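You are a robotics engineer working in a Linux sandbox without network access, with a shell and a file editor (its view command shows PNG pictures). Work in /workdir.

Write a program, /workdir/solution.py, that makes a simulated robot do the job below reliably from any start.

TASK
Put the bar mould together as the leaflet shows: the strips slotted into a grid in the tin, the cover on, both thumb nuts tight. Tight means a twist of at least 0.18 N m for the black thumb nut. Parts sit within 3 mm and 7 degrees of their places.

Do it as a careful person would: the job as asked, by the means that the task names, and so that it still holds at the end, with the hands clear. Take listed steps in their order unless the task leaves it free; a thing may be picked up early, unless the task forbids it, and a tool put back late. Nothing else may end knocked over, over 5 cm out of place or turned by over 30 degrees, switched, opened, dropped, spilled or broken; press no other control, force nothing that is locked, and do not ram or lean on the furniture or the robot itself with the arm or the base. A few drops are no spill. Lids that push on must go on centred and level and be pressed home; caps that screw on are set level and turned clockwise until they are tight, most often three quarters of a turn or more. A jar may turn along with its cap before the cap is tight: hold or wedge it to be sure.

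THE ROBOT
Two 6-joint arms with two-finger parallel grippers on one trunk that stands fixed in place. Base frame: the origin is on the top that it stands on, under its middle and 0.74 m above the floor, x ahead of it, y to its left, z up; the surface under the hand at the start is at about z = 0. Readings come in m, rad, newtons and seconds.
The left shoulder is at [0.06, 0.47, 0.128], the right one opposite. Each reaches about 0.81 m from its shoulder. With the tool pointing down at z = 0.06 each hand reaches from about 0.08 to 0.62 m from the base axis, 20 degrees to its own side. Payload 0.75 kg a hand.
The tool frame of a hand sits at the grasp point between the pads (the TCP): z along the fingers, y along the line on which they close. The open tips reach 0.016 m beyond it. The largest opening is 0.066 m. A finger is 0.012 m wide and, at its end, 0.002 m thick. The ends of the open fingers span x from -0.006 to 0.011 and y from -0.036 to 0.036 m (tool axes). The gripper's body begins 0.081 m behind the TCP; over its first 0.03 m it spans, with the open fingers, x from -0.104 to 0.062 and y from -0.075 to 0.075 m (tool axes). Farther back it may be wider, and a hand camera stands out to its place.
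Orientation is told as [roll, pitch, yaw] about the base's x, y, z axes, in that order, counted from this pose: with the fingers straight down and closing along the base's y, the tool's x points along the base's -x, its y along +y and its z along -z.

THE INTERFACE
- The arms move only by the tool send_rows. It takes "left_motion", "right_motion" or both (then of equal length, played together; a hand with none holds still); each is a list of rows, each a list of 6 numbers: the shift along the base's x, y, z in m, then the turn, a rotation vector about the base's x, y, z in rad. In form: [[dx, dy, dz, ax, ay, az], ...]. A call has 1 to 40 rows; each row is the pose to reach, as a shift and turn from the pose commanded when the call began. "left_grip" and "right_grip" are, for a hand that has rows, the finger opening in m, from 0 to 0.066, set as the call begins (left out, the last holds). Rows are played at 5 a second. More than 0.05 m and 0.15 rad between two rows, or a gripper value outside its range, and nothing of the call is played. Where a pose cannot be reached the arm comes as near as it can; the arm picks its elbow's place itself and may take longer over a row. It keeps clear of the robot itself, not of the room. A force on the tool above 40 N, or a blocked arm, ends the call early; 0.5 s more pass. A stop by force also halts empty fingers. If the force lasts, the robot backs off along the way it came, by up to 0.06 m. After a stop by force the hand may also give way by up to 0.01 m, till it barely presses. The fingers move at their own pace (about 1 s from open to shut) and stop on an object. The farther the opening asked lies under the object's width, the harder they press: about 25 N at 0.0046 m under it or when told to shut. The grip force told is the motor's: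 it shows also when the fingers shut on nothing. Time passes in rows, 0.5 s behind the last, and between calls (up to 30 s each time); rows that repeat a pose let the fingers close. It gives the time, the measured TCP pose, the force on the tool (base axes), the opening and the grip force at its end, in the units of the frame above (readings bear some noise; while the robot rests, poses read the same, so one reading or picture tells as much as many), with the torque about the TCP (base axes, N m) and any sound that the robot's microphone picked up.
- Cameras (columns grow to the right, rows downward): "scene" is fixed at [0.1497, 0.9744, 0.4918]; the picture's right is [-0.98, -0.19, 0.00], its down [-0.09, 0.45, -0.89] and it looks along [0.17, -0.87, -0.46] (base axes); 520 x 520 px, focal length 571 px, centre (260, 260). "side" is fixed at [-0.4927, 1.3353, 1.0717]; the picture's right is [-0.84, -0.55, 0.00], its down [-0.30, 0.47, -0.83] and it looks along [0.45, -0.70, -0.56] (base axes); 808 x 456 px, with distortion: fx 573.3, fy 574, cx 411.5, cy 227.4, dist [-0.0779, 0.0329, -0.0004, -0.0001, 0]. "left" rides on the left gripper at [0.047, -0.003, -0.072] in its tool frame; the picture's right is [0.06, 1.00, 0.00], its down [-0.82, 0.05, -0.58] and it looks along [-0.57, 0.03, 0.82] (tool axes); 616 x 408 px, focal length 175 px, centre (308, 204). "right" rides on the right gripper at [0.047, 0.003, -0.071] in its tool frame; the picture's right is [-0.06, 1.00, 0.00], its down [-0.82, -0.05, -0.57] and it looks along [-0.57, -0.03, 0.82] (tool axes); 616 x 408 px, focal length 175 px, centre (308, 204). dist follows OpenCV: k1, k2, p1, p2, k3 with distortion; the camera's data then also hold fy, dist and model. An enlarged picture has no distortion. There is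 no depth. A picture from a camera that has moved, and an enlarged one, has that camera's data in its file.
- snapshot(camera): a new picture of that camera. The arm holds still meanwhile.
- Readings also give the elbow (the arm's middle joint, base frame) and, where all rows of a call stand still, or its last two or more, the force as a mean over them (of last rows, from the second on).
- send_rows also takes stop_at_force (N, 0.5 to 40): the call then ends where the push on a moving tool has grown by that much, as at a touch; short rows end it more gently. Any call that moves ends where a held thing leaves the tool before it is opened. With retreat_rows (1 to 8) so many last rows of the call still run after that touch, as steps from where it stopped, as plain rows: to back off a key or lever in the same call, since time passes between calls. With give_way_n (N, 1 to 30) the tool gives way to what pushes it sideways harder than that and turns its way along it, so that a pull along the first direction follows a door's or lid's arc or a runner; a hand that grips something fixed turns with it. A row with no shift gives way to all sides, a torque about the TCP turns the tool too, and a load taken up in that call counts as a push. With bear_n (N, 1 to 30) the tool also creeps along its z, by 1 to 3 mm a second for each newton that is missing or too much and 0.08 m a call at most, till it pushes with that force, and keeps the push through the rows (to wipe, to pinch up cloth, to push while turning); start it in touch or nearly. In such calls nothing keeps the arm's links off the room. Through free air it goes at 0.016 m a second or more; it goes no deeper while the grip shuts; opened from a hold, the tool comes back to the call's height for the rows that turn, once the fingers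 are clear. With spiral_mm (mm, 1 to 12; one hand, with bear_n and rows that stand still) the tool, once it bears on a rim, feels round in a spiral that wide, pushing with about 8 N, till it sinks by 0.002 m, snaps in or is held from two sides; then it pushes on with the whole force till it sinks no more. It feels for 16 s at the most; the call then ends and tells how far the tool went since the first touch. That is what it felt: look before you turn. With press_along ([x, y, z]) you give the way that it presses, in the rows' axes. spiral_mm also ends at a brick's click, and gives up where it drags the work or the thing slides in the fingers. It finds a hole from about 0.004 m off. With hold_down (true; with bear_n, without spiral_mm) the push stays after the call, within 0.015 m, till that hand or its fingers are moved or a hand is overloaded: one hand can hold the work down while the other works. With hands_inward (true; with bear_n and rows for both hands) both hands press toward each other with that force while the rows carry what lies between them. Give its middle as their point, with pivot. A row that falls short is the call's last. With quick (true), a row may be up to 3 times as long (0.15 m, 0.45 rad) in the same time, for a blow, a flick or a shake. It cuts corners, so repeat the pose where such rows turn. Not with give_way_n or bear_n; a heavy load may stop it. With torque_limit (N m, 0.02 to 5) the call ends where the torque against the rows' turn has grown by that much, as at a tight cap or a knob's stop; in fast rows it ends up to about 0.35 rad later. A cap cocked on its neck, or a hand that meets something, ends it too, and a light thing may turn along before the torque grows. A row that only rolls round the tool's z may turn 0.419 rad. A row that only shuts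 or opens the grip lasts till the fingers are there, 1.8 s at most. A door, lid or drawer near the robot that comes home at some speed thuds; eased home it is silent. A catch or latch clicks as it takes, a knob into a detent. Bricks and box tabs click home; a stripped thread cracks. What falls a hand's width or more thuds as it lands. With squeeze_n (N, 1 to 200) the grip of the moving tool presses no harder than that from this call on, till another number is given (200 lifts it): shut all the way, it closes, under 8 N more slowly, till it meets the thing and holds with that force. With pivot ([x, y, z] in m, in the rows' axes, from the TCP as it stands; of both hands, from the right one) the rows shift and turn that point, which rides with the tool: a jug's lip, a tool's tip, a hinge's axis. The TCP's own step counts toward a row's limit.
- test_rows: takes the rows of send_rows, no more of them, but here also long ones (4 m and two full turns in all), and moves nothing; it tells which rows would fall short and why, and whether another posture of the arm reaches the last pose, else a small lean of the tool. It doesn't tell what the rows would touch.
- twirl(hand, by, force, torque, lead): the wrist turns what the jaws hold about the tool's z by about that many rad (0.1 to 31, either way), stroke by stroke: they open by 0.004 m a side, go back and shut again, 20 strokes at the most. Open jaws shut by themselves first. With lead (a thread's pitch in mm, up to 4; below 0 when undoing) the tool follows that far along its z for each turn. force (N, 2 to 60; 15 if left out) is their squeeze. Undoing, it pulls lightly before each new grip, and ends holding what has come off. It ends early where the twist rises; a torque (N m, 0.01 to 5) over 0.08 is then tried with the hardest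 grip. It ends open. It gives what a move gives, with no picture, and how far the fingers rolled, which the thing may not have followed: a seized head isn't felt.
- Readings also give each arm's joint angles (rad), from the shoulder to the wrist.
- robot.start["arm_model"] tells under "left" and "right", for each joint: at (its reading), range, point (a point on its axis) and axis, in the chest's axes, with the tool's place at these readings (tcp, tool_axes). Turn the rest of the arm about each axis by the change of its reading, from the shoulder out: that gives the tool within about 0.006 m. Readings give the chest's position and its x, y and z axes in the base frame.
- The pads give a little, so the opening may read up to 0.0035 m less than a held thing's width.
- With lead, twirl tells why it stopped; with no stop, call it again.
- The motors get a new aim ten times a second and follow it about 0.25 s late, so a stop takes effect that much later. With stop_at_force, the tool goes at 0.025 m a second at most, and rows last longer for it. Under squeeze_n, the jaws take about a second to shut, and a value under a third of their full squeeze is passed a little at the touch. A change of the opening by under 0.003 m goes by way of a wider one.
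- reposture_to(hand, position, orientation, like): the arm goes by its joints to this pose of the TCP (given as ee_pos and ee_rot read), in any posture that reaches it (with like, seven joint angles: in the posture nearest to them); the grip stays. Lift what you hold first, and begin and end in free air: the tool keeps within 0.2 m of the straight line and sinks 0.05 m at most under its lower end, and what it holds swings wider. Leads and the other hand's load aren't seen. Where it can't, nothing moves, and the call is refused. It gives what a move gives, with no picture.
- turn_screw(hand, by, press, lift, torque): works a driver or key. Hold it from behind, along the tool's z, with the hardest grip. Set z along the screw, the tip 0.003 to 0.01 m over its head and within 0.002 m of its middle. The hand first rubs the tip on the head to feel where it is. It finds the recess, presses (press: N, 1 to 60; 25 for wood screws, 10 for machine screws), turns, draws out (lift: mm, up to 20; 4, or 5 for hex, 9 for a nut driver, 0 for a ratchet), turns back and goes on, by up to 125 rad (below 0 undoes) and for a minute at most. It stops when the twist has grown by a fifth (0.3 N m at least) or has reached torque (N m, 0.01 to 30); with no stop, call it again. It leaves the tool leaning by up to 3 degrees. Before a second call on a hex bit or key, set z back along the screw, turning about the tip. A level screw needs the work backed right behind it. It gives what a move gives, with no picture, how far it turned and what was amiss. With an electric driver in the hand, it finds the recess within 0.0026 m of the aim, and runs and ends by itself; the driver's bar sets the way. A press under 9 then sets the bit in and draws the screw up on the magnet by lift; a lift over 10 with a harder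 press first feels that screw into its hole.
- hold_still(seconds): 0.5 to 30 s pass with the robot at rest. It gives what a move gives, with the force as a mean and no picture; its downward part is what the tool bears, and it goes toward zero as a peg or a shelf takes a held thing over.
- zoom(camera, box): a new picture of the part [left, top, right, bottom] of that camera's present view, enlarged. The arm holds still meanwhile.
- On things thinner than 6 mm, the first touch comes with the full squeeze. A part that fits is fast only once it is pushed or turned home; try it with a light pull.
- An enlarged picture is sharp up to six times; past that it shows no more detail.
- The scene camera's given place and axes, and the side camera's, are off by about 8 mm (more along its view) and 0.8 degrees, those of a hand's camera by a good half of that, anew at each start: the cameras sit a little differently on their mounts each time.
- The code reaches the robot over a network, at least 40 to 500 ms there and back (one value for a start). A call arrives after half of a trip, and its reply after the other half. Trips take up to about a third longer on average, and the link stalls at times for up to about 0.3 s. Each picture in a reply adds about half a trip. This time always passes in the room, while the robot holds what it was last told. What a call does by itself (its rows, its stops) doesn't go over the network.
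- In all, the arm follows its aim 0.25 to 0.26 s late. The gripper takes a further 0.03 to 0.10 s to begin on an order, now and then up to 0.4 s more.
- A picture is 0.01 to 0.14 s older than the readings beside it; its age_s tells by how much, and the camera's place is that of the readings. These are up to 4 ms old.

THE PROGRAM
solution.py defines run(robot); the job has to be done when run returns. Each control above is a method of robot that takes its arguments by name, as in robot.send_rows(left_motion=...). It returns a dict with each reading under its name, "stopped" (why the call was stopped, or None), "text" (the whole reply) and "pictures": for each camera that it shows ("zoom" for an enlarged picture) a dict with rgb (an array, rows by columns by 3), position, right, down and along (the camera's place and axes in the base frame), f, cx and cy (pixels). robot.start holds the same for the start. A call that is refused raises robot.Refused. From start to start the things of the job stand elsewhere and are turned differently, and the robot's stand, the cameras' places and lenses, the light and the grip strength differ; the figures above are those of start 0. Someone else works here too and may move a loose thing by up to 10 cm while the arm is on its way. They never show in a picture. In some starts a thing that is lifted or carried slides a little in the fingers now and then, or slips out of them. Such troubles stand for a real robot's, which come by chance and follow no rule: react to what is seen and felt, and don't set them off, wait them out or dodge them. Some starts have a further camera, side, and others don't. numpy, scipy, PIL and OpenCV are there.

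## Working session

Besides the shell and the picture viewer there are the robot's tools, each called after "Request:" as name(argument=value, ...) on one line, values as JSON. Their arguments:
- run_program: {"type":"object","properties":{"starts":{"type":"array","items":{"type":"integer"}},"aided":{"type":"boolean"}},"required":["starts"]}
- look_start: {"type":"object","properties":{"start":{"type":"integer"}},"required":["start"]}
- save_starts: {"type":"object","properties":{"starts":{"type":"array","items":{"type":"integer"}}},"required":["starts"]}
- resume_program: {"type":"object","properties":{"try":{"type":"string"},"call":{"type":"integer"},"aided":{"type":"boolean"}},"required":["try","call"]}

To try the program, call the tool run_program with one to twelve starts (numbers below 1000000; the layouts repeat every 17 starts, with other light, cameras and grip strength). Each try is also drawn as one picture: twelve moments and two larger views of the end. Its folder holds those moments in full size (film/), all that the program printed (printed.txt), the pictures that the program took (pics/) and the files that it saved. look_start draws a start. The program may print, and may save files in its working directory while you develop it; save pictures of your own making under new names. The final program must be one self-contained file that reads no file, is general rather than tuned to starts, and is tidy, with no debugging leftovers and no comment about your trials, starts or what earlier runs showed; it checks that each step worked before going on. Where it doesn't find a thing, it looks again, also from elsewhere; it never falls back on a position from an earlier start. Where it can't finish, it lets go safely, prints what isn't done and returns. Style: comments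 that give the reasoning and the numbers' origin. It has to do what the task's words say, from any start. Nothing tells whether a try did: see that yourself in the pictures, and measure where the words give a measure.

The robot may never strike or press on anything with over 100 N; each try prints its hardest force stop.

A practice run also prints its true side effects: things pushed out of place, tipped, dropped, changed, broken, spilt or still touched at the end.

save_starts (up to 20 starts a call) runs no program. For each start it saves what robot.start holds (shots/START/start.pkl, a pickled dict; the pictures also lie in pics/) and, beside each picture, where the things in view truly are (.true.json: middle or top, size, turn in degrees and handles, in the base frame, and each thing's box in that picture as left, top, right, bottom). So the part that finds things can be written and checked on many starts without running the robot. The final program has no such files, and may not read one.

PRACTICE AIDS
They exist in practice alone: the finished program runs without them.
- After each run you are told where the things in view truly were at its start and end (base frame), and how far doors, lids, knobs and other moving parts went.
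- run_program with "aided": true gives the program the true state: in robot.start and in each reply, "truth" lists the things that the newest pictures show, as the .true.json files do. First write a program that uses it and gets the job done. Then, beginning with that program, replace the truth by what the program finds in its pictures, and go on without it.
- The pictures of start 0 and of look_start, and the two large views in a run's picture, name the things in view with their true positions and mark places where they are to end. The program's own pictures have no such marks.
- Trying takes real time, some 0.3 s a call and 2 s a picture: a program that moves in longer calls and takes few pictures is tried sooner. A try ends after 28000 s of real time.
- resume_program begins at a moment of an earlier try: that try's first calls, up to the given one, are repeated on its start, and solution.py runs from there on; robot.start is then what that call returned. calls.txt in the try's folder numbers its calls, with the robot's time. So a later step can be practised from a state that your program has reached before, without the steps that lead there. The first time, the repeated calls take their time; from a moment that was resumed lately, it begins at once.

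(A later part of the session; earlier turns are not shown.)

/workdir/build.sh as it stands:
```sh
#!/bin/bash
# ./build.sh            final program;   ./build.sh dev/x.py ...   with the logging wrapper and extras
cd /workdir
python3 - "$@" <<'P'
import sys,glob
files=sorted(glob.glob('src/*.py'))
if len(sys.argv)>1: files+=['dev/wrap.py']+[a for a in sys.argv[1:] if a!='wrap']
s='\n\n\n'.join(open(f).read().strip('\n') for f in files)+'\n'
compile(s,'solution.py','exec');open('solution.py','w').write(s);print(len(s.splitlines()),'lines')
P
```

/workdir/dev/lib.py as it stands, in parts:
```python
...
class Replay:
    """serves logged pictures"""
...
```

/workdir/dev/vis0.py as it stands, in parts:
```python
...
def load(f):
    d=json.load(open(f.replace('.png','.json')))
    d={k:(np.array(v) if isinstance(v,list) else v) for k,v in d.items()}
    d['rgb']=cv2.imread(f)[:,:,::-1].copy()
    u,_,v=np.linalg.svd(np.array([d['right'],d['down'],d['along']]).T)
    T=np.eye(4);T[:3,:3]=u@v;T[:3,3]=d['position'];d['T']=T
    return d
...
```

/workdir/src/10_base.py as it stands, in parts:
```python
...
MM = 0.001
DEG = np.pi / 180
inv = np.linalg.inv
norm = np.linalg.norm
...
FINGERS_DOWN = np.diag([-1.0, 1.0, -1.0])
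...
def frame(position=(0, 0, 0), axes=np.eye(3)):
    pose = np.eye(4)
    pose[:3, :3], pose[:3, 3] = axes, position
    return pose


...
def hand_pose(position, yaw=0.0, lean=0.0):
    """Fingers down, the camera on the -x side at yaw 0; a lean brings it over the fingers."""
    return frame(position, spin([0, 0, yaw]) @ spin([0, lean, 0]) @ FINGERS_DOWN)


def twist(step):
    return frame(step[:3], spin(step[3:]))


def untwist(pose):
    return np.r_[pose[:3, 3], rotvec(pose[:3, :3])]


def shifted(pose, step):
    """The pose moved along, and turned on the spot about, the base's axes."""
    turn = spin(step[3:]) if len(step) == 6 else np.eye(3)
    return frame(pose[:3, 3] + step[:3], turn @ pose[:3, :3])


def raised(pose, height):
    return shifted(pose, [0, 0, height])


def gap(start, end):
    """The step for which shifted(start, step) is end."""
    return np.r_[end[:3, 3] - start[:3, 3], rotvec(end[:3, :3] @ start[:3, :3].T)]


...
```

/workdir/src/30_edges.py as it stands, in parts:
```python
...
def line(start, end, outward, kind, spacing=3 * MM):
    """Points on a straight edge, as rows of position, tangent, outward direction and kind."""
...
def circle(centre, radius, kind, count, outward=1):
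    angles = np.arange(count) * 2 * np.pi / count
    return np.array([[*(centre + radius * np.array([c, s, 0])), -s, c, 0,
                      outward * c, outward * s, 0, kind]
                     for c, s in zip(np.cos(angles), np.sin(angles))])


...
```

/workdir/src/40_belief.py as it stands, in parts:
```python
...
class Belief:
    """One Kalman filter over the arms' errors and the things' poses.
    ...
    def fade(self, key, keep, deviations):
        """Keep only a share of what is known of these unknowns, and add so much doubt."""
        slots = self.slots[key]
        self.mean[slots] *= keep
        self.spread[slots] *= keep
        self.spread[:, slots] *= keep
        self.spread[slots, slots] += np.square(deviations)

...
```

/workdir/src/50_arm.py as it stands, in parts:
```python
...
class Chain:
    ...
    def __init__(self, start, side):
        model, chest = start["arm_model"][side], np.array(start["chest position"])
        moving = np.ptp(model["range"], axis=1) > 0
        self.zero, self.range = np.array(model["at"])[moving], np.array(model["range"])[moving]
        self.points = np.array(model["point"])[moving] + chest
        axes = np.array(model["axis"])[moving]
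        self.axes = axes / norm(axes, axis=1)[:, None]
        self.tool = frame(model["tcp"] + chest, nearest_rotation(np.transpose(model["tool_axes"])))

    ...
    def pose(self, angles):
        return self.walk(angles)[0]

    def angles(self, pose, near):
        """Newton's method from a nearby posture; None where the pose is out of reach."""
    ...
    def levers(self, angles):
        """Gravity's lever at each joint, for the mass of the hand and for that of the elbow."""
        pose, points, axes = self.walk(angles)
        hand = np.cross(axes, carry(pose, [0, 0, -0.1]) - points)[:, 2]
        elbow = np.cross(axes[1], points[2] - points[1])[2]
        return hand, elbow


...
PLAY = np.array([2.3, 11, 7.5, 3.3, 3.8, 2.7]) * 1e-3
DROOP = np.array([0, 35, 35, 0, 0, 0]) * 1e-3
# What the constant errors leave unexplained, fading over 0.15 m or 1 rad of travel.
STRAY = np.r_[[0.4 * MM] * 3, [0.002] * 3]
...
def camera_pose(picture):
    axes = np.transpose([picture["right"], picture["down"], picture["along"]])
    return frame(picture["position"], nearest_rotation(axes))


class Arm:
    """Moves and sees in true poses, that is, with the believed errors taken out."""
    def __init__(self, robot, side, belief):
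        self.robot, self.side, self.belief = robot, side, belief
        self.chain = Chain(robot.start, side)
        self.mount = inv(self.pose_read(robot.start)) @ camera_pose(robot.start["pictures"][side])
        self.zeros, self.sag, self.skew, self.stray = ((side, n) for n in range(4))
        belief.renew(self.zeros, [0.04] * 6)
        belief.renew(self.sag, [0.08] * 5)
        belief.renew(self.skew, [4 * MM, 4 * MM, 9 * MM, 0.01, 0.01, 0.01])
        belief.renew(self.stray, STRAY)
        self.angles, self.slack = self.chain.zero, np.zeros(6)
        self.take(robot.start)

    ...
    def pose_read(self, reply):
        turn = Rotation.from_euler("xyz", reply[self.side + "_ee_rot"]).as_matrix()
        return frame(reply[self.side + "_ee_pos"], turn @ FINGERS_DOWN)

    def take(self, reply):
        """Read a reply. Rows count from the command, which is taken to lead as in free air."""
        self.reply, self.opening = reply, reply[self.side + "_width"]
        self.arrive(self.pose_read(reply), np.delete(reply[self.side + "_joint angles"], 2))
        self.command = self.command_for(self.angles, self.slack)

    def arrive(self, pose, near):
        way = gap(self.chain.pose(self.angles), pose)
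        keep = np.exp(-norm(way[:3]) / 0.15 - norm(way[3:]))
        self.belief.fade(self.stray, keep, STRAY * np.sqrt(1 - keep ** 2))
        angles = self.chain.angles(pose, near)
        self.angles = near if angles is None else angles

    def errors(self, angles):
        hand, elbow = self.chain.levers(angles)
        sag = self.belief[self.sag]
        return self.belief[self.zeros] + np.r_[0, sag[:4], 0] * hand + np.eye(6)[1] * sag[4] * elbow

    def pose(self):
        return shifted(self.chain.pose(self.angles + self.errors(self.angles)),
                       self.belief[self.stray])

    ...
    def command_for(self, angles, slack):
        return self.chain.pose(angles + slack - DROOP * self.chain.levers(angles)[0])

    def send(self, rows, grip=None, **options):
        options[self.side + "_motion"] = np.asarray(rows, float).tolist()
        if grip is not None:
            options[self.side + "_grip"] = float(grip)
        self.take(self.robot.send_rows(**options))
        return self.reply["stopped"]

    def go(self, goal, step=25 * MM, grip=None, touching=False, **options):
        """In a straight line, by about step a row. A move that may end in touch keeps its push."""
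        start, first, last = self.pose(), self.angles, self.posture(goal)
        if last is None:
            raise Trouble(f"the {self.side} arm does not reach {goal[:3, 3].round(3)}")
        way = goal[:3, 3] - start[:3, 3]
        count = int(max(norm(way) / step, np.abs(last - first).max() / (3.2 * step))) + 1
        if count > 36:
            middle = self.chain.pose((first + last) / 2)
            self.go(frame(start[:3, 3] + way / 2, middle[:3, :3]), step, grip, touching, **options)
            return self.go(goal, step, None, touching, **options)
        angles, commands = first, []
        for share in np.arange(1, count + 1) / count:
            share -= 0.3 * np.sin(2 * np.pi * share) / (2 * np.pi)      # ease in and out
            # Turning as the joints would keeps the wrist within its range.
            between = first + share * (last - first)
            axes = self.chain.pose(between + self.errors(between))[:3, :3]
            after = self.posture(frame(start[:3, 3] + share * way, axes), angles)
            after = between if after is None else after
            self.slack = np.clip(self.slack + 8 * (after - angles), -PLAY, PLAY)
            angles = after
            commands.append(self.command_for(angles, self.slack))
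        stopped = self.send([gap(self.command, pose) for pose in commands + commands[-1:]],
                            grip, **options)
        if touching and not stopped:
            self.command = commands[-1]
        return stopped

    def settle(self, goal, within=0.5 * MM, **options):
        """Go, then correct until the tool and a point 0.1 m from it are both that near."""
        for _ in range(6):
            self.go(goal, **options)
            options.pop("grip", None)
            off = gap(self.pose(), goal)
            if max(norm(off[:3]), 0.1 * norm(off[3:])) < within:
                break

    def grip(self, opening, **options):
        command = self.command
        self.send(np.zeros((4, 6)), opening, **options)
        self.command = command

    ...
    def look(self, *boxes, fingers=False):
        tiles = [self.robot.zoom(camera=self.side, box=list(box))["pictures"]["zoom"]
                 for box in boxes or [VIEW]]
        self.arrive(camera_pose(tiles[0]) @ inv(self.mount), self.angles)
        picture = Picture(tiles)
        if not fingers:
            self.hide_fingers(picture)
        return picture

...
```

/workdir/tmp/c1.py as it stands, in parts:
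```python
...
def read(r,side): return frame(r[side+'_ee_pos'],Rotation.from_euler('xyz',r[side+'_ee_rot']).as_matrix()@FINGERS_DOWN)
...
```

```bash
cd /workdir; cat > tmp/j1.py <<'E'
import sys;sys.path.insert(0,'dev')
from lib import *
def series(d,side='left'):
    L=pickle.load(open(d+'/log.pkl','rb'));R=Replay(L);A=Arm(R,side,Belief());c=A.chain
    cmd=frame(A.pose_read(R.start)[:3,3]+[0,0,.004],FINGERS_DOWN);q=A.angles;out=[];qc=c.angles(cmd,q)
    for i,(n,kw,r) in enumerate(L):
        if n=='send_rows' and side+'_motion' in kw:
            path=[]
            for row in kw[side+'_motion']:
                qc=c.angles(shifted(cmd,np.array(row)),qc);path.append(qc)
            cmd=shifted(cmd,np.array(row));qj=np.delete(r[side+'_joint angles'],2);q=c.angles(A.pose_read(r),qj)
            out.append(dict(i=i,path=np.array(path),qc=qc,q=q,qj=qj,lev=c.levers(q),stop=r['stopped'],F=r[side+'_force'],T=r[side+'_torque'],pose=A.pose_read(r),t=r['clock']))
        if n=='zoom' and kw['camera']==side and out:
            out[-1].setdefault('qp',c.angles(camera_pose(r['pictures']['zoom'])@inv(A.mount),q))
    return out,c
if __name__=='__main__':
    np.set_printoptions(precision=1)
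    S,c=series('runs/006_start2')
    for a,b in zip(S,S[1:]):
        if 12<=b['i']<=45 or 70<=b['i']<=83:
            print(b['i'],'dqc',(b['qc']-a['qc'])*1e3,'dq',(b['q']-a['q'])*1e3,'lead',(b['qc']-b['q'])*1e3,'pic',(b['qp']-b['q'])*1e3 if 'qp' in b else '')
E
python3 tmp/j1.py | sed 's/  */ /g'
```

```text
12 dqc [ -37. 143.2 128.2 87.3 -226.8 -165.2] dq [ -32.9 126.1 134.3 82.5 -230.1 -153.1] lead [ -6.1 10. -10.6 8.5 1.2 -8.3] pic [ 0.6 3. -1.1 -2.6 -3.7 3.8]
14 dqc [ -3.8 40.7 15. 17.4 -55.2 -35.2] dq [ -7.5 49.8 7.1 16. -50.3 -37.9] lead [-2.4 0.9 -2.6 9.9 -3.8 -5.7] pic 
15 dqc [ 8. -27.9 7.2 1.8 -7.2 6.9] dq [ -2.4 -19.7 11.7 6.7 -9.8 -3.5] lead [ 8. -7.3 -7.1 5. -1.2 4.7] pic 
16 dqc [ 5.2 34. -19.5 -11.3 12.3 4.8] dq [ 9.8 20.6 -4.5 -8.4 0.6 10.6] lead [ 3.4 6.1 -22.1 2.1 10.5 -1.1] pic 
17 dqc [ -8.4 -28.3 1.6 10.9 1.8 -11.1] dq [ -5.6 -11.2 -1.5 8.2 6.4 -14.3] lead [ 0.6 -11. -18.9 4.8 5.9 2.1] pic 
18 dqc [ 6.1 23.3 15.3 -11.7 -9.2 14.9] dq [ 0.9 9. -0.7 -5.1 0.2 14.1] lead [ 5.9 3.3 -2.9 -1.8 -3.4 2.8] pic 
19 dqc [ 0.5 -26.4 2.4 7.6 -4.5 -11.6] dq [ 1. -4.6 0.1 2.8 -4.5 -13.3] lead [ 5.4 -18.5 -0.7 3. -3.4 4.5] pic 
20 dqc [ -2.7 76.3 34.8 30.1 -78.4 -42.1] dq [ 1.6 53.6 32.9 26.5 -70.6 -34. ] lead [ 1.1 4.2 1.3 6.6 -11.3 -3.6] pic [-0.1 0.4 -1.1 -4. -2.3 4.4]
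22 dqc [0. 0. 0. 0. 0. 0.] dq [ 4.6 -0.6 5. -0.1 -10.3 3.8] lead [-3.5 4.9 -3.7 6.7 -0.9 -7.4] pic [-0.7 1.7 -2.7 -3.8 -1.6 4. ]
24 dqc [ 7.4 -96.2 -58.9 -54.9 105.3 82.2] dq [ 2.8 -81.6 -45.7 -49.3 100.8 76. ] lead [ 1.1 -9.7 -17. 1.1 3.6 -1.3] pic 
25 dqc [ 0.8 -100.7 -101. -47.8 186.2 92.2] dq [ 0.9 -99.3 -98.8 -45. 180.2 95.6] lead [ 1. -11.1 -19.2 -1.6 9.6 -4.7] pic [-0.9 2.7 -1.5 -3.8 -2.8 1.7]
28 dqc [ 724.5 693.4 -713.5 -90.3 -173.3 732.6] dq [ 719.8 690. -717.8 -91.8 -167.2 724. ] lead [ 5.7 -7.6 -14.9 -0.1 3.6 3.9] pic [-1.4 0.7 -1. -2.6 0.6 2.2]
30 dqc [ 5. 12. 76.4 54.2 -109.9 -43.9] dq [ 6. 9.4 62.4 44.4 -98.1 -29.5] lead [ 4.8 -5. -0.9 9.7 -8.2 -10.5] pic 
31 dqc [ -6.1 7.6 -20.9 4.7 -3.4 -11.1] dq [ 0.2 8.3 -6.8 5. -4.6 -15.8] lead [ -1.5 -5.6 -15. 9.4 -7. -5.8] pic 
32 dqc [ -1.5 -16.1 10.1 -8. 10. 11.1] dq [-0.6 -0.3 0.5 -5. -0.5 7.4] lead [ -2.3 -21.3 -5.3 6.3 3.5 -2.1] pic 
33 dqc [-1. -8.9 5.7 10.7 2.4 -7.1] dq [-0.8 -2.7 4.9 6.4 4.1 -3.6] lead [ -2.5 -27.5 -4.5 10.6 1.8 -5.6] pic 
34 dqc [ -0.1 12.2 -19. -8.9 -10.2 6.1] dq [-1. -0.5 -5.9 -1.5 -5.7 3.4] lead [ -1.7 -14.8 -17.6 3.1 -2.7 -2.9] pic 
35 dqc [ 5. 11.5 17.3 -0.3 12.3 -7.8] dq [ 1. 0.3 8.4 -1.9 9.8 -8.2] lead [ 2.4 -3.7 -8.7 4.7 -0.3 -2.6] pic [-1.6 0.4 -0.8 -2.1 2. 0.9]
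37 dqc [ -0.3 5.5 -0.2 11.6 -24.9 1.2] dq [ -0.9 6.6 -0.7 10.8 -18.8 1.5] lead [ 3. -4.8 -8.3 5.5 -6.4 -2.9] pic 
38 dqc [ -0.2 -11.3 -1.9 -10.8 10.7 -2.3] dq [ 0.1 -0.6 1.3 -1.4 4.7 -3.8] lead [ 2.7 -15.6 -11.5 -3.9 -0.4 -1.5] pic 
39 dqc [ 0.3 -5.2 -13.8 -4.1 -10.6 8. ] dq [ -0.2 -0.2 -12.4 -9.3 -0.9 6.2] lead [ 3.2 -20.6 -12.8 1.3 -10.1 0.3] pic 
40 dqc [ 0.3 -5.9 24.6 12.2 -0.8 -8.6] dq [ 2.7 -0.8 12.1 6.9 -3.7 -0.1] lead [ 0.8 -25.7 -0.3 6.6 -7.3 -8.2] pic 
41 dqc [ -7.2 2.9 -10. -7.1 10. -4.5] dq [-1. 0.3 -0.2 -5.7 2.8 -3.6] lead [ -5.4 -23. -10.1 5.3 -0. -9.1] pic 
42 dqc [-1.2 0.9 -7.4 10.7 -5.4 0.6] dq [-2.7 -0.5 -5.1 4.6 -0.2 -2.4] lead [ -3.9 -21.6 -12.4 11.4 -5.2 -6. ] pic 
43 dqc [ 5.8 36. 41.5 12.2 -40.9 -16. ] dq [ 0.8 18.1 28.3 16.6 -41.4 -19.4] lead [ 1.2 -3.7 0.8 7.1 -4.7 -2.6] pic 
44 dqc [ 0. 19.4 17.2 12.9 -34.4 -18.4] dq [ 0.3 22.3 15.5 13.6 -34.8 -20.8] lead [ 0.9 -6.6 2.5 6.4 -4.3 -0.1] pic 
45 dqc [ 0. 18.9 14.4 13. -31.2 -17.9] dq [ 0.6 12.7 16.6 13.7 -34. -15.1] lead [ 0.2 -0.3 0.3 5.7 -1.5 -2.9] pic [-0.4 1.2 -3.2 -6. 2.8 5.3]
70 dqc [ -9.7 0.3 88.4 62.4 -104.3 -67.6] dq [ 0.1 0.1 80.6 50.3 -107.1 -53.8] lead [-11. -16. 5. 16.3 -3.3 -18.7] pic 
71 dqc [ -5.3 5.2 -27.5 4.4 18.3 -8. ] dq [ -9.2 -0.9 -6. 15.1 9.4 -20.1] lead [ -7.1 -9.9 -16.5 5.5 5.6 -6.6] pic 
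72 dqc [ 8.5 4.5 -5.2 -18.3 1.4 16.8] dq [ 0.7 3.6 -9.1 -16.2 3.6 13.2] lead [ 0.8 -9.1 -12.7 3.4 3.5 -3.1] pic 
73 dqc [ 3.3 -0.3 19.7 11.2 -9.8 -6.2] dq [ 6.2 0.5 12.9 3.7 -8.9 -1. ] lead [-2.1 -9.8 -5.9 10.9 2.7 -8.3] pic 
74 dqc [ -7.4 2.1 -25.4 1.4 13.9 -0.2] dq [ -8.1 -0.7 -12.7 12.1 12. -12.6] lead [ -1.4 -7. -18.7 0.2 4.5 4.1] pic 
75 dqc [ 9.8 -0.2 19.6 -18.3 -12.7 17.2] dq [ 8.3 0.7 1. -21.8 -3.8 27.5] lead [ 0.2 -8. -0.1 3.7 -4.3 -6.1] pic [ 0.3 1.5 -2.2 -6.6 0.4 5.6]
77 dqc [ -8. 4.7 6.4 21. -8.6 -25.2] dq [ -1.1 1.3 6.6 17.3 -7.1 -17.8] lead [ -6.7 -4.6 -0.3 7.4 -5.8 -13.5] pic 
78 dqc [-2.4 4.1 -7.1 -9.6 -1.4 -3. ] dq [-2.2 5.8 0.9 -8.5 -3.6 -6.8] lead [-6.9 -6.2 -8.3 6.3 -3.6 -9.7] pic 
79 dqc [ 0.3 -16. -12.3 10.5 9.3 11.8] dq [-2.4 -0.2 -4.6 6.9 4.6 11.5] lead [ -4.2 -22.1 -15.9 9.9 1.1 -9.5] pic 
80 dqc [ 6.4 -8.5 18.3 -7.5 -9.5 -13.9] dq [ 5.1 -0.5 5.7 -1.8 -10.2 -11.5] lead [ -2.9 -30. -3.4 4.2 1.7 -11.8] pic 
81 dqc [ -7. -0.3 -18.6 -0.6 14.8 10.8] dq [-6. -1. -8. 0.1 13.5 1.4] lead [ -3.9 -29.3 -14. 3.5 3. -2.5] pic 
82 dqc [ 7.9 -1.6 21.4 -0.6 -13.6 3.2] dq [ 4.7 -0.7 3.4 -4.4 -5.5 6.4] lead [ -0.7 -30.2 4. 7.3 -5.2 -5.7] pic 
83 dqc [ -5.9 38.8 24.4 22.4 -37.3 -26.2] dq [ -0.5 14.1 26.2 18.5 -38.5 -23.2] lead [-6.1 -5.5 2.2 11.1 -4. -8.7] pic 
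```

```bash
cd /workdir; cat > tmp/j2.py <<'E'
import sys;sys.path.insert(0,'tmp')
from j1 import *
np.set_printoptions(precision=2)
L=pickle.load(open('runs/006_start2/log.pkl','rb'))
X=np.array([np.r_[r['right_ee_pos'],r['right_ee_rot'],r['right_joint angles'],r['right_width']] for n,k,r in L if 'right_ee_pos' in r])
print(X[:8]*1e3);print(X[1:].std(0)*1e3)
S,c=series('runs/006_start2')
D=np.array([s['q']-s['qj'] for s in S])*1e3;print('q-qj',D.mean(0),D.std(0))
D=np.array([s['qp']-s['qj'] for s in S if 'qp' in s])*1e3;print('qp-qj',D.mean(0),D.std(0))
D=np.array([s['qp']-s['q'] for s in S if 'qp' in s])*1e3;print('qp-q',D.mean(0),D.std(0))
D=np.array([gap(c.pose(s['qp']),c.pose(s['q'])) for s in S if 'qp' in s])*1e3;print('pic-pose',D.mean(0),D.std(0))
D=np.array([gap(c.pose(s['qp']),c.pose(s['qj'])) for s in S if 'qp' in s])*1e3;print('pic-qj',D.mean(0),D.std(0))
D=np.array([gap(c.pose(s['q']),c.pose(s['qj'])) for s in S])*1e3;print('pose-qj',D.mean(0),D.std(0))
E
python3 tmp/j2.py | sed 's/  */ /g'
```

```text
[[ 395.9 -469.7 203.5 -2. 12. 0. 2. -66. 0. 1730. -2. 1491. 2. 65.8]
 [ 395.8 -469.7 203.3 -2. 12. 0. 2. -66. 0. 1731. -2. 1489. 2. 65.8]
 [ 395.8 -469.6 203.2 -2. 12. 0. 2. -66. 0. 1731. -2. 1489. 2. 65.8]
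 [ 395.7 -469.6 203.1 -2. 12. 0. 2. -66. 0. 1733. -2. 1489. 2. 65.8]
 [ 395.6 -469.5 203. -2. 11. 2. 3. -68. 0. 1733. -2. 1487. 2. 65.8]
 [ 395.6 -469.4 203. -2. 11. 2. 3. -68. 0. 1733. -2. 1487. 2. 65.8]
 [ 395.6 -469.4 203. -2. 11. 2. 3. -68. 0. 1735. -2. 1487. 2. 65.8]
 [ 395.6 -469.4 203. -2. 11. 2. 3. -68. 0. 1735. -2. 1487. 2. 65.8]]
[0.06 0.1 0.1 0.5 0.84 0.4 0.17 1.06 0. 0.64 0.5 0.97 0. 0. ]
q-qj [-0.01 -0.04 0.01 -0.07 0.01 0.27] [0.83 0.75 0.91 1. 1.09 1.46]
qp-qj [-0.44 1.06 -1.03 -2.83 -0.9 2.98] [0.68 1.45 1.86 1.76 1.68 1.24]
qp-q [-0.45 1.06 -1.24 -2.98 -0.86 2.55] [0.66 1.14 1.62 2.02 1.81 1.61]
pic-pose [-0.71 -0.46 0.14 -2.26 1.13 -1.42] [0.35 0.27 0.2 1.66 1.02 0.67]
pic-qj [-0.67 -0.45 0.17 -2.2 0.98 -1.96] [0.43 0.33 0.37 1.63 1.09 0.84]
pose-qj [-0.01 -0. -0.02 -0.02 0.06 -0.26] [0.28 0.22 0.28 0.92 1.06 1.08]
```

```bash
cd /workdir; cat > tmp/j3.py <<'E'
import sys;sys.path.insert(0,'tmp')
from j1 import *
np.set_printoptions(precision=2)
for d in('006_start2','005_start2','005_start10','005_start11'):
    S,c=series('runs/'+d)
    P=[(a,b) for a,b in zip(S,S[1:]) if 'qp' in b]
    T=np.array([untwist(inv(b['pose'])@c.pose(b['qp'])) for a,b in P]);m=T.mean(0)
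    print(d,len(P),'tool-frame mean',m*1e3,'std',T.std(0)*1e3)
    D=np.array([c.angles(c.pose(b['qp'])@twist(-m),b['q'])-b['q'] for a,b in P])*1e3
    sg=np.array([np.clip((b['q']-a['q'])/.003,-1,1) for a,b in P])
    print('  std',D.std(0),'creep',(D*sg).sum(0)/(sg*sg).sum(0))
    # lead model
    X=[];
    for j in range(6):
        big=[(a,b) for a,b in zip(S,S[1:]) if abs(b['q'][j]-a['q'][j])>.004]
        A=np.array([[1,np.sign(b['q'][j]-a['q'][j]),b['lev'][0][j],b['lev'][1]*(j==1)] for a,b in big]);y=np.array([b['qc'][j]-b['q'][j] for a,b in big])
        w=np.linalg.lstsq(A,y,rcond=1e-3)[0];print('   q%d'%(j+1),len(y),w*1e3,'res %.2f'%((y-A@w).std()*1e3))
E
python3 tmp/j3.py | sed 's/  */ /g'
```

```text
006_start2 32 tool-frame mean [-0.45 -0.78 -0. 1.84 -2.47 -1.06] std [0.25 0.25 0.23 0.83 1.05 0.6 ]
 std [0.74 0.92 1.33 1.07 1.15 1.43] creep [-0.19 0.16 -0.11 -0.13 0.01 -0.14]
 q1 36 [-0.76 2.01 0. 0. ] res 3.67
 q2 58 [ 4.47 10.12 45.2 12.26] res 3.68
 q3 83 [-20.3 7.1 -46.44 0. ] res 4.08
 q4 79 [ 2.12 2.48 109.24 0. ] res 3.01
 q5 82 [ 0.13 2.54 131.82 0. ] res 4.01
 q6 75 [-4.03 2.56 -0. 0. ] res 5.15
005_start2 52 tool-frame mean [ 0.01 -0.59 0.19 1.86 -1.17 -0.99] std [0.52 0.31 0.25 1.01 1.35 0.7 ]
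 std [0.46 0.96 1.68 1. 1.11 1.03] creep [-0.08 -0.1 -0.14 -0.23 -0.13 -0.47]
 q1 49 [-0.19 2.01 0. 0. ] res 3.03
 q2 40 [ -36.66 13.77 -100.32 141.78] res 4.27
 q3 55 [-10.18 8.67 10.69 0. ] res 4.65
 q4 43 [ 0.19 2.35 171.58 0. ] res 2.14
 q5 55 [ 3.84 3.77 126.51 0. ] res 4.55
 q6 53 [-2.87 2.52 -0. 0. ] res 3.95
005_start10 52 tool-frame mean [ 0.26 -0.24 0.17 -0.48 0.05 -0.62] std [0.35 0.44 0.15 0.73 0.92 0.52]
 std [0.75 0.99 1.01 1. 0.9 1.02] creep [ 0.06 0.07 -0.14 0.2 0.15 -0.18]
 q1 49 [0.09 2.37 0. 0. ] res 2.67
 q2 45 [-3.63 9.14 30.83 -2.21] res 3.14
 q3 53 [-1.33 7.56 21.11 0. ] res 4.44
 q4 42 [ 0.61 3.54 -0.88 0. ] res 2.53
 q5 56 [ -1.01 4.02 124.37 0. ] res 3.67
 q6 54 [-0.07 3.14 0. 0. ] res 5.39
005_start11 52 tool-frame mean [ 0.44 -0.02 0.28 0.36 -0.85 -0.05] std [0.3 0.36 0.17 1.03 1.21 0.69]
 std [0.94 0.59 0.87 1.05 0.99 1.84] creep [-0.13 0.3 -0.32 -0.18 -0.03 -0.57]
 q1 50 [-0.31 2.56 0. 0. ] res 1.90
 q2 45 [ 11.1 10.47 66.21 -19.22] res 3.14
 q3 53 [-15.16 7.49 -31.82 0. ] res 3.65
 q4 43 [ 1.54 2.47 139.25 0. ] res 2.29
 q5 56 [ -4.58 3.84 163.34 0. ] res 2.83
 q6 52 [-1.67 3.26 0. 0. ] res 3.96
```

```bash
cd /workdir; sed -i 's/angles + slack - DROOP/angles + slack + DROOP/' src/50_arm.py; cat > dev/e5.py <<'E'
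def experiment(robot):
    B=Belief();A=Arm(robot,'left',B);R=Arm(robot,'right',B)
    A.go(hand_pose([.35,.3,.2],45*DEG,10*DEG));A.go(hand_pose([.35,.15,.14],90*DEG,20*DEG))
    def rel(d,n=1,h=1): A.send([np.array(d)*min(1,(i+1)/n) for i in range(n+h)])
    for k in range(5): rel([0]*6)
    for ax in range(3):
        for sg in(1,-1):
            for k in range(20): rel(np.eye(6)[ax]*sg*.001)
    for k in range(6):
        rel([0,0,.02,0,0,0],3);rel([0,0,-.02,0,0,0],3)
    for k in range(6):
        rel([0,0,.02,0,0,0],3);rel([0,0,-.02,0,0,0],12,3)
    for k in range(6):
        rel([.001,0,.02,0,0,0],3);rel([0,0,-.02,0,0,0],3)
E
./build.sh dev/e5.py
```

```text
743 lines
```

Request:
run_program(starts=[2], aided=true)

```text
start 2: the program ran to its end; ended at 217 s after 163 calls; force stops 0; side effects: none; picture: runs/007_start2/film.png
truly, at the start (base frame, m): long slotted strip middle [0.241, 0.4, 0.019], turned -90.0 degrees; long slotted strip middle [0.277, 0.4, 0.019], turned -90.0 degrees; long slotted strip middle [0.313, 0.4, 0.019], turned -90.0 degrees; short slotted strip middle [0.349, 0.4, 0.019], turned -90.0 degrees; short slotted strip middle [0.385, 0.4, 0.019], turned -90.0 degrees; short slotted strip middle [0.421, 0.4, 0.019], turned -90.0 degrees; short slotted strip middle [0.457, 0.4, 0.019], turned -90.0 degrees; short slotted strip middle [0.493, 0.4, 0.019], turned -90.0 degrees; bar mould cover middle [0.308, -0.135, 0.016], turned -1.0 degrees; black thumb nut middle [0.251, 0.202, 0.008], turned -87.0 degrees; black thumb nut middle [0.191, 0.079, 0.008], turned 57.0 degrees; thin guide pillar middle [0.437, -0.37, 0.054], turned -90.0 degrees; dark punch middle [0.367, -0.37, 0.032], turned -90.0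 degrees; thick guide pillar middle [0.437, -0.31, 0.054], turned -90.0 degrees; brass stop pin middle [0.302, -0.37, 0.019], turned -90.0 degrees; dark punch middle [0.367, -0.31, 0.032], turned -90.0 degrees
truly, at the end (base frame, m): long slotted strip middle [0.241, 0.4, 0.019], turned -90.0 degrees; long slotted strip middle [0.277, 0.4, 0.019], turned -90.0 degrees; long slotted strip middle [0.313, 0.4, 0.019], turned -90.0 degrees; short slotted strip middle [0.349, 0.4, 0.019], turned -90.0 degrees; short slotted strip middle [0.385, 0.4, 0.019], turned -90.0 degrees; short slotted strip middle [0.421, 0.4, 0.019], turned -90.0 degrees; short slotted strip middle [0.457, 0.4, 0.019], turned -90.0 degrees; short slotted strip middle [0.493, 0.4, 0.019], turned -90.0 degrees; bar mould cover middle [0.308, -0.135, 0.016], turned -1.0 degrees; black thumb nut middle [0.251, 0.202, 0.008], turned -87.0 degrees; black thumb nut middle [0.191, 0.079, 0.008], turned 57.0 degrees; bar mould tin middle [0.367, 0.135, 0.032], turned -90.0 degrees; thin guide pillar middle [0.437, -0.37, 0.054], turned -90.0 degrees; dark punch middle [0.367, -0.37, 0.032], turned -90.0 degrees; thick guide pillar middle [0.437, -0.31, 0.054], turned -90.0 degrees; brass stop pin middle [0.302, -0.37, 0.019], turned -90.0 degrees
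calls 164 real 137
```

```bash
cd /workdir; cat > tmp/j4.py <<'E'
import sys;sys.path.insert(0,'tmp')
from j1 import *
S,c=series('runs/007_start2')
qc=np.array([s['qc'] for s in S[2:]]);q=np.array([s['q'] for s in S[2:]])
W=1800;im=np.full((6*170,W,3),255,np.uint8)
for j in range(6):
    lo,hi=min(qc[:125,j].min(),q[:125,j].min()),max(qc[:125,j].max(),q[:125,j].max())
    for y,col in(((qc-q)[:,j]*1e3*3+85,(0,0,255)),((q[:,j]-lo)/(hi-lo)*160,(255,0,0)),((qc[:,j]-lo)/(hi-lo)*160,(0,150,0))):
        pts=np.c_[np.arange(len(y))*11+10,170*(j+1)-np.clip(y,0,169)].astype(np.int32)
        cv2.polylines(im,[pts],False,col,1,cv2.LINE_AA)
        for p in pts: cv2.circle(im,tuple(map(int,p)),2,col,-1)
    for k in(-10,0,10): cv2.line(im,(0,170*(j+1)-85-3*k),(W,170*(j+1)-85-3*k),(200,200,200),1)
    cv2.line(im,(0,170*j),(W,170*j),(0,0,0),1)
cv2.imwrite('tmp/a.png',im)
np.set_printoptions(precision=1)
for s in S[128::2]: print(gap(c.pose(s['qc']),s['pose'])*1e3,(s['qc']-s['q'])*1e3)
E
python3 tmp/j4.py
```

```text
[-0.8  0.7 -2.4  8.7  7.2 -0.1] [-1.  -4.8  0.3  3.3 -6.  -3.8]
[-1.6  1.3 -3.2 10.7  8.2  1.6] [-1.8 -3.2 -4.1  4.7 -4.4 -6.4]
[-1.5  1.1 -3.1 10.7  7.2 -2.1] [-1.9 -3.9 -2.8  4.6 -5.3 -2.8]
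[-1.6  1.4 -3.6 10.7  8.2  1.6] [-1.6 -3.3 -5.3  4.5 -3.2 -5.7]
[-1.   1.1 -3.7 10.7  7.2 -0.1] [-1.2 -5.3 -3.   4.6 -3.4 -3.7]
[-0.9  0.7 -2.7  8.7  7.2 -2.1] [-0.9 -5.1 -0.3  2.7 -5.7 -1.3]
[-0.2  0.3 -2.6  9.7  7.2 -0.1] [-1.1 -7.5  3.5  4.4 -7.  -4.5]
[-1.2  1.6 -4.4 14.7 10.1  0.9] [-1.3 -6.8 -2.4  6.8 -6.6 -6.4]
[-1.   1.4 -4.5 10.7  9.1  1.2] [-0.2 -6.1 -4.8  3.1 -2.3 -3.2]
[-0.9  1.1 -3.4 10.7  9.1  1.2] [-0.6 -5.9 -1.2  3.9 -5.8 -4.9]
[-1.3  1.8 -4.4 12.7 10.1  1.9] [-0.5 -5.4 -4.8  4.8 -4.5 -5.3]
[-0.5  0.8 -3.8 10.7  7.3  0.9] [-1.1 -7.1 -1.   4.9 -3.4 -4.7]
[-1.5  1.1 -3.1 12.7  9.1  1.2] [-2.4 -4.8 -1.1  6.4 -7.5 -8.1]
[-2.   0.6 -1.5 10.7  7.2 -2.1] [-3.7 -2.3  0.6  5.9 -9.5 -6.4]
[-1.1  1.9 -2.3  9.7  7.2 -2.1] [ 0.7 -2.1 -2.6  3.4 -7.3 -0.3]
[-1.   1.  -3.2 10.7  7.3  1.9] [-1.7 -4.7 -2.   5.5 -4.1 -6.8]
[-1.4  0.4 -2.9  8.7  7.2 -0.1] [-2.6 -4.4 -1.9  3.5 -3.8 -4.9]
[-1.5  1.1 -3.   9.7  7.2 -1.1] [-1.6 -3.3 -3.5  3.9 -4.4 -3.1]
```

View /workdir/tmp/a.png

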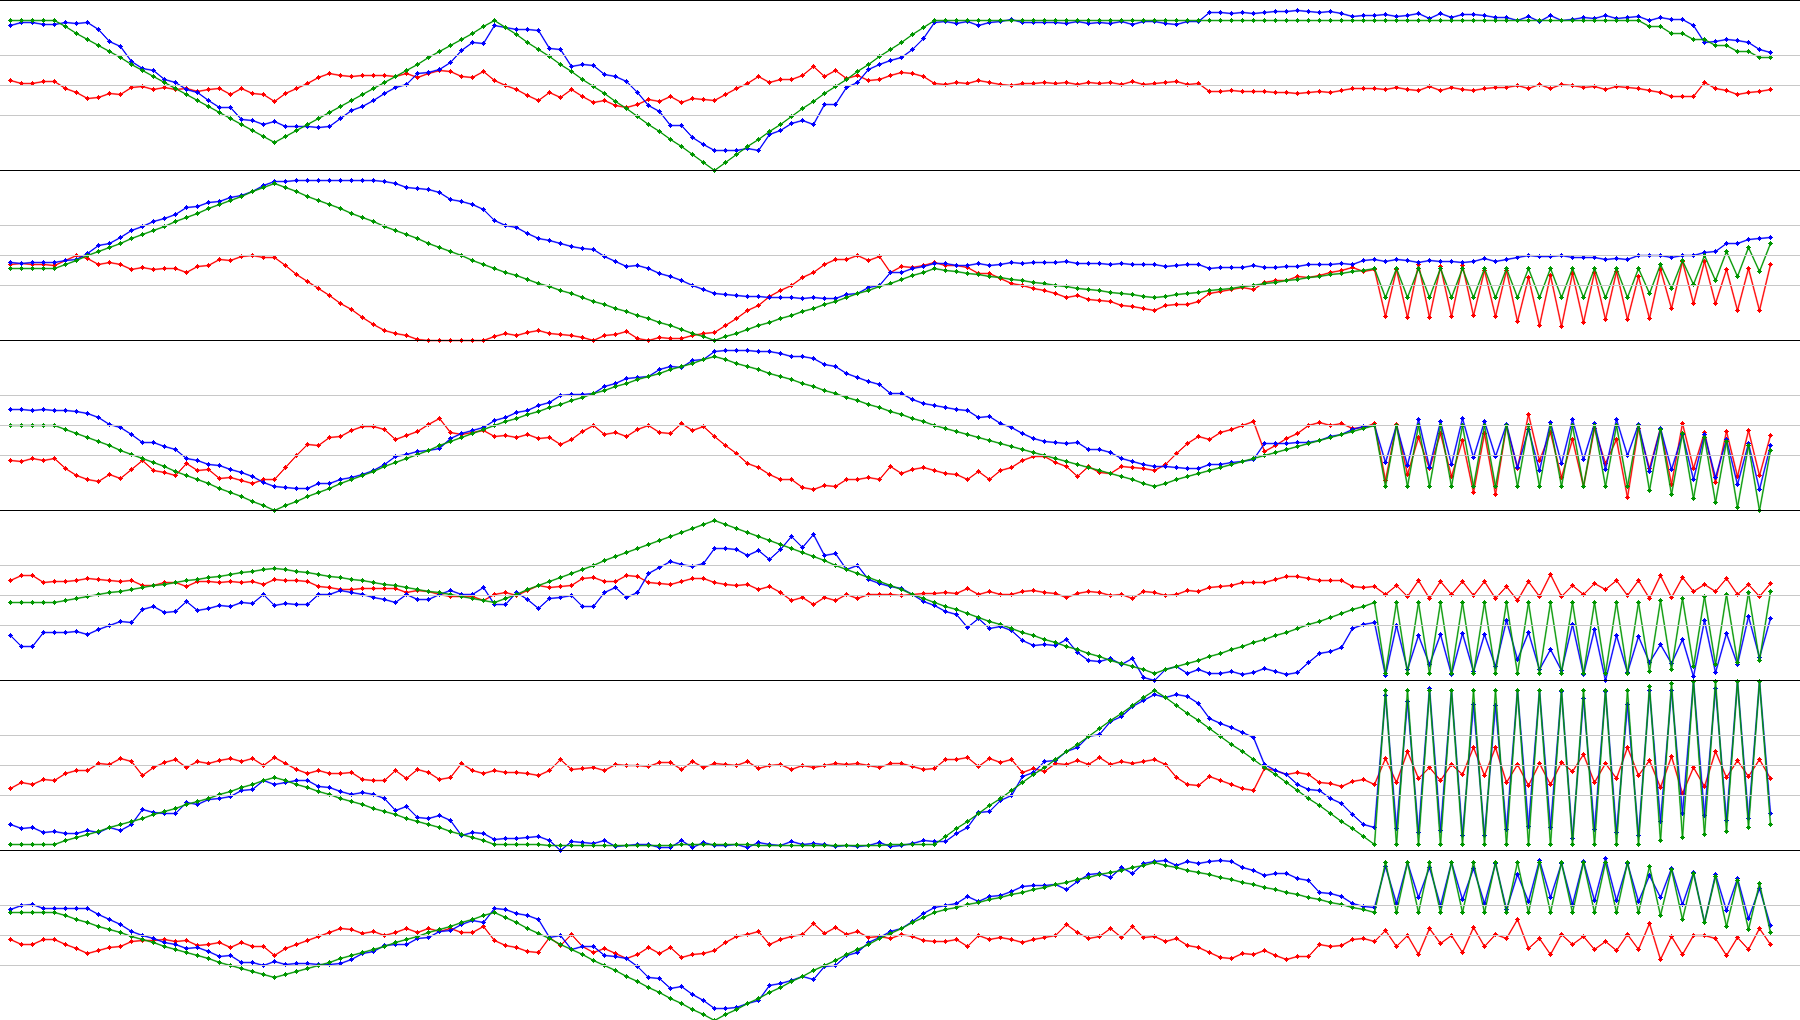

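```bash
cd /workdir; python3 - <<'E'
p='src/50_arm.py';s=open(p).read()
a=s.index('    def take(self, reply):');b=s.index('    def errors(self')
s=s[:a]+'''    def take(self, reply):
        """Read a reply. Joints and pose bear separate noise, so their mean is used."""
        self.reply, self.opening = reply, reply[self.side + "_width"]
        told = np.array(reply[self.side + "_joint angles"])[self.chain.moving]
        solved = self.chain.angles(self.pose_read(reply), told)
        before, self.angles = self.angles, told if solved is None else (told + solved) / 2
        way = gap(self.chain.pose(before), self.chain.pose(self.angles))
        keep = np.exp(-norm(way[:3]) / 0.15 - norm(way[3:]))
        self.belief.fade(self.stray, keep, STRAY * np.sqrt(1 - keep ** 2))
        # Rows count from the command, which is taken to lead the joints as in free air.
        self.command = self.command_for(self.angles, self.slack)

'''+s[b:]
s=s.replace('''        moving = np.ptp(model["range"], axis=1) > 0
''','''        self.moving = moving = np.ptp(model["range"], axis=1) > 0
''')
s=s.replace('''        self.arrive(camera_pose(tiles[0]) @ inv(self.mount), self.angles)
''','''        # The picture's place is a third reading, once the mount that it assumes is averaged out.
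        told = camera_pose(tiles[0])
        self.mounts.append(untwist(inv(self.chain.pose(self.angles) @ self.mount) @ told))
        tool = told @ inv(self.mount @ twist(np.mean(self.mounts, axis=0)))
        self.angles = self.angles + (self.chain.angles(tool, self.angles) - self.angles) / 3
''')
s=s.replace('''        self.angles, self.slack = self.chain.zero, np.zeros(6)
''','''        self.angles, self.slack, self.mounts = self.chain.zero, np.zeros(6), []
''')
s=s.replace('''        count = int(max(norm(way) / step, np.abs(last - first).max() / (3.2 * step))) + 1
''','''        turn = max(np.abs(last - first).max(), norm(gap(start, goal)[3:]))
        count = int(max(norm(way) / step, turn / (3.2 * step))) + 2
''')
s=s.replace('''np.clip(self.slack + 8 * (after - angles), -PLAY, PLAY)''','''np.clip(self.slack + (after - angles) * PLAY / FLIP, -PLAY, PLAY)''')
s=s.replace('''        if touching and not stopped:
            self.command = commands[-1]
        return stopped
''','''        if not stopped:
            # A joint that overshot rests within its play.
            self.slack = np.clip(self.slack + angles - self.angles, -PLAY, PLAY)
            self.command = commands[-1] if touching else self.command_for(self.angles, self.slack)
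        return stopped
''')
a=s.index('    def settle(self');b=s.index('    def grip(self')
s=s[:a]+'''    def approach(self, goal, within, run=9 * MM):
        """Come down in shrinking steps, so that no joint has to turn round at the end;
        again, until neither the tool nor a point 0.1 m from it is that far off sideways."""
        for _ in range(5):
            for height in (run, run / 3, 0):
                self.go(raised(goal, height), step=5 * MM)
            off = gap(self.pose(), goal)
            if max(norm(off[:2]), 0.1 * abs(off[5])) < within:
                break

'''+s[b:]
s=s.replace('''# What the constant''','''FLIP = 1.5e-3                   # a turning round this small is just above the readings' noise
# What the constant''')
open(p,'w').write(s)
E
cat > dev/e6.py <<'E'
def experiment(robot):
    global FLIP,PLAY
    B=Belief();A=Arm(robot,'left',B);R=Arm(robot,'right',B)
    if R.pose()[1,3]>-.3: R.go(hand_pose([.33,-.3,.25]))
    rng=np.random.default_rng(1);P0=PLAY.copy();res=[]
    A.go(hand_pose([.35,.17,.2]))
    for k in range(24):
        v=k%4;FLIP=[1.5e-3,3e-3,1.5e-3,.7e-3][v];PLAY=P0*[1,1,.7,.7][v]
        g=hand_pose([.33+rng.uniform(-.03,.03),.17+rng.uniform(-.06,.06),.10],*([(0,0),(90*DEG,20*DEG),(90*DEG,0)][(k//4)%3]))
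        A.go(raised(g,.04));e=[gap(g,A.pose())]
        for h in(.018,.009,.003,0,-.004):
            A.go(raised(g,h),step=.005,touching=h<0);e.append(gap(raised(g,h),A.pose()))
        res.append((v,np.array(e)))
    pickle.dump(res,open('res.pkl','wb'))
E
./build.sh dev/e6.py
```

```text
751 lines
```

Request:
run_program(starts=[5,7,12], aided=true)

```text
start 5: the program ran to its end; ended at 228 s after 145 calls; force stops 0; side effects: none; picture: runs/008_start5/film.png
truly, at the start (base frame, m): long slotted strip middle [0.241, 0.4, 0.019], turned -90.0 degrees; long slotted strip middle [0.277, 0.4, 0.019], turned -90.0 degrees; long slotted strip middle [0.313, 0.4, 0.019], turned -90.0 degrees; short slotted strip middle [0.349, 0.4, 0.019], turned -90.0 degrees; short slotted strip middle [0.385, 0.4, 0.019], turned -90.0 degrees; short slotted strip middle [0.421, 0.4, 0.019], turned -90.0 degrees; short slotted strip middle [0.457, 0.4, 0.019], turned -90.0 degrees; short slotted strip middle [0.493, 0.4, 0.019], turned -90.0 degrees; bar mould cover middle [0.201, -0.153, 0.016], turned 157.0 degrees; black thumb nut middle [0.14, 0.346, 0.008], turned -3.0 degrees; black thumb nut middle [0.228, 0.026, 0.008], turned -42.0 degrees; thin guide pillar middle [0.437, -0.37, 0.054], turned -90.0 degrees; dark punch middle [0.367, -0.37, 0.032], turned -90.0 degrees; thick guide pillar middle [0.437, -0.31, 0.054], turned -90.0 degrees; brass stop pin middle [0.302, -0.37, 0.019], turned -90.0 degrees; dark punch middle [0.367, -0.31, 0.032], turned -90.0 degrees
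truly, at the end (base frame, m): long slotted strip middle [0.241, 0.4, 0.019], turned -90.0 degrees; long slotted strip middle [0.277, 0.4, 0.019], turned -90.0 degrees; long slotted strip middle [0.313, 0.4, 0.019], turned -90.0 degrees; short slotted strip middle [0.349, 0.4, 0.019], turned -90.0 degrees; short slotted strip middle [0.385, 0.4, 0.019], turned -90.0 degrees; short slotted strip middle [0.421, 0.4, 0.019], turned -90.0 degrees; short slotted strip middle [0.457, 0.4, 0.019], turned -90.0 degrees; short slotted strip middle [0.493, 0.4, 0.019], turned -90.0 degrees; bar mould cover middle [0.201, -0.153, 0.016], turned 157.0 degrees; black thumb nut middle [0.14, 0.346, 0.008], turned -3.0 degrees; black thumb nut middle [0.228, 0.026, 0.008], turned -42.0 degrees; bar mould tin middle [0.367, 0.135, 0.032], turned -90.0 degrees; thin guide pillar middle [0.437, -0.37, 0.054], turned -90.0 degrees; dark punch middle [0.367, -0.37, 0.032], turned -90.0 degrees; thick guide pillar middle [0.437, -0.31, 0.054], turned -90.0 degrees; brass stop pin middle [0.302, -0.37, 0.019], turned -90.0 degrees
calls 146 real 161

start 7: the program ran to its end; ended at 259 s after 145 calls; force stops 0; side effects: none; picture: runs/008_start7/film.png
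truly, at the start (base frame, m): long slotted strip middle [0.241, 0.4, 0.019], turned -90.0 degrees; long slotted strip middle [0.277, 0.4, 0.019], turned -90.0 degrees; long slotted strip middle [0.313, 0.4, 0.019], turned -90.0 degrees; short slotted strip middle [0.349, 0.4, 0.019], turned -90.0 degrees; short slotted strip middle [0.385, 0.4, 0.019], turned -90.0 degrees; short slotted strip middle [0.421, 0.4, 0.019], turned -90.0 degrees; short slotted strip middle [0.457, 0.4, 0.019], turned -90.0 degrees; short slotted strip middle [0.493, 0.4, 0.019], turned -90.0 degrees; bar mould cover middle [0.442, -0.158, 0.016], turned 12.0 degrees; black thumb nut middle [0.036, 0.265, 0.008], turned 164.0 degrees; black thumb nut middle [0.233, 0.185, 0.008], turned 3.0 degrees; thin guide pillar middle [0.437, -0.37, 0.054], turned -90.0 degrees; dark punch middle [0.367, -0.37, 0.032], turned -90.0 degrees; thick guide pillar middle [0.437, -0.31, 0.054], turned -90.0 degrees; brass stop pin middle [0.302, -0.37, 0.019], turned -90.0 degrees; dark punch middle [0.367, -0.31, 0.032], turned -90.0 degrees
truly, at the end (base frame, m): long slotted strip middle [0.241, 0.4, 0.019], turned -90.0 degrees; long slotted strip middle [0.277, 0.4, 0.019], turned -90.0 degrees; long slotted strip middle [0.313, 0.4, 0.019], turned -90.0 degrees; short slotted strip middle [0.349, 0.4, 0.019], turned -90.0 degrees; short slotted strip middle [0.385, 0.4, 0.019], turned -90.0 degrees; short slotted strip middle [0.421, 0.4, 0.019], turned -90.0 degrees; short slotted strip middle [0.457, 0.4, 0.019], turned -90.0 degrees; short slotted strip middle [0.493, 0.4, 0.019], turned -90.0 degrees; bar mould cover middle [0.442, -0.158, 0.016], turned 12.0 degrees; black thumb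 nut middle [0.036, 0.265, 0.008], turned 164.0 degrees; black thumb nut middle [0.233, 0.185, 0.008], turned 3.0 degrees; bar mould tin middle [0.367, 0.135, 0.032], turned -90.0 degrees; thin guide pillar middle [0.437, -0.37, 0.054], turned -90.0 degrees; dark punch middle [0.367, -0.37, 0.032], turned -90.0 degrees; thick guide pillar middle [0.437, -0.31, 0.054], turned -90.0 degrees; brass stop pin middle [0.302, -0.37, 0.019], turned -90.0 degrees
calls 146 real 181

start 12: the program ran to its end; ended at 258 s after 145 calls; force stops 0; side effects: none; picture: runs/008_start12/film.png
truly, at the start (base frame, m): long slotted strip middle [0.241, 0.4, 0.019], turned -90.0 degrees; long slotted strip middle [0.277, 0.4, 0.019], turned -90.0 degrees; long slotted strip middle [0.313, 0.4, 0.019], turned -90.0 degrees; short slotted strip middle [0.349, 0.4, 0.019], turned -90.0 degrees; short slotted strip middle [0.385, 0.4, 0.019], turned -90.0 degrees; short slotted strip middle [0.421, 0.4, 0.019], turned -90.0 degrees; short slotted strip middle [0.457, 0.4, 0.019], turned -90.0 degrees; short slotted strip middle [0.493, 0.4, 0.019], turned -90.0 degrees; bar mould cover middle [0.227, -0.112, 0.016], turned 166.0 degrees; black thumb nut middle [0.177, 0.087, 0.008], turned -34.0 degrees; black thumb nut middle [0.483, 0.074, 0.008], turned -150.0 degrees; thin guide pillar middle [0.437, -0.37, 0.054], turned -90.0 degrees; dark punch middle [0.367, -0.37, 0.032], turned -90.0 degrees; thick guide pillar middle [0.437, -0.31, 0.054], turned -90.0 degrees; brass stop pin middle [0.302, -0.37, 0.019], turned -90.0 degrees; dark punch middle [0.367, -0.31, 0.032], turned -90.0 degrees
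truly, at the end (base frame, m): long slotted strip middle [0.241, 0.4, 0.019], turned -90.0 degrees; long slotted strip middle [0.277, 0.4, 0.019], turned -90.0 degrees; long slotted strip middle [0.313, 0.4, 0.019], turned -90.0 degrees; short slotted strip middle [0.349, 0.4, 0.019], turned -90.0 degrees; short slotted strip middle [0.385, 0.4, 0.019], turned -90.0 degrees; short slotted strip middle [0.421, 0.4, 0.019], turned -90.0 degrees; short slotted strip middle [0.457, 0.4, 0.019], turned -90.0 degrees; short slotted strip middle [0.493, 0.4, 0.019], turned -90.0 degrees; bar mould cover middle [0.227, -0.112, 0.016], turned 166.0 degrees; black thumb nut middle [0.177, 0.087, 0.008], turned -34.0 degrees; black thumb nut middle [0.483, 0.074, 0.008], turned -150.0 degrees; bar mould tin middle [0.367, 0.135, 0.032], turned -90.0 degrees; thin guide pillar middle [0.437, -0.37, 0.054], turned -90.0 degrees; dark punch middle [0.367, -0.37, 0.032], turned -90.0 degrees; thick guide pillar middle [0.437, -0.31, 0.054], turned -90.0 degrees; brass stop pin middle [0.302, -0.37, 0.019], turned -90.0 degrees
calls 146 real 182
```

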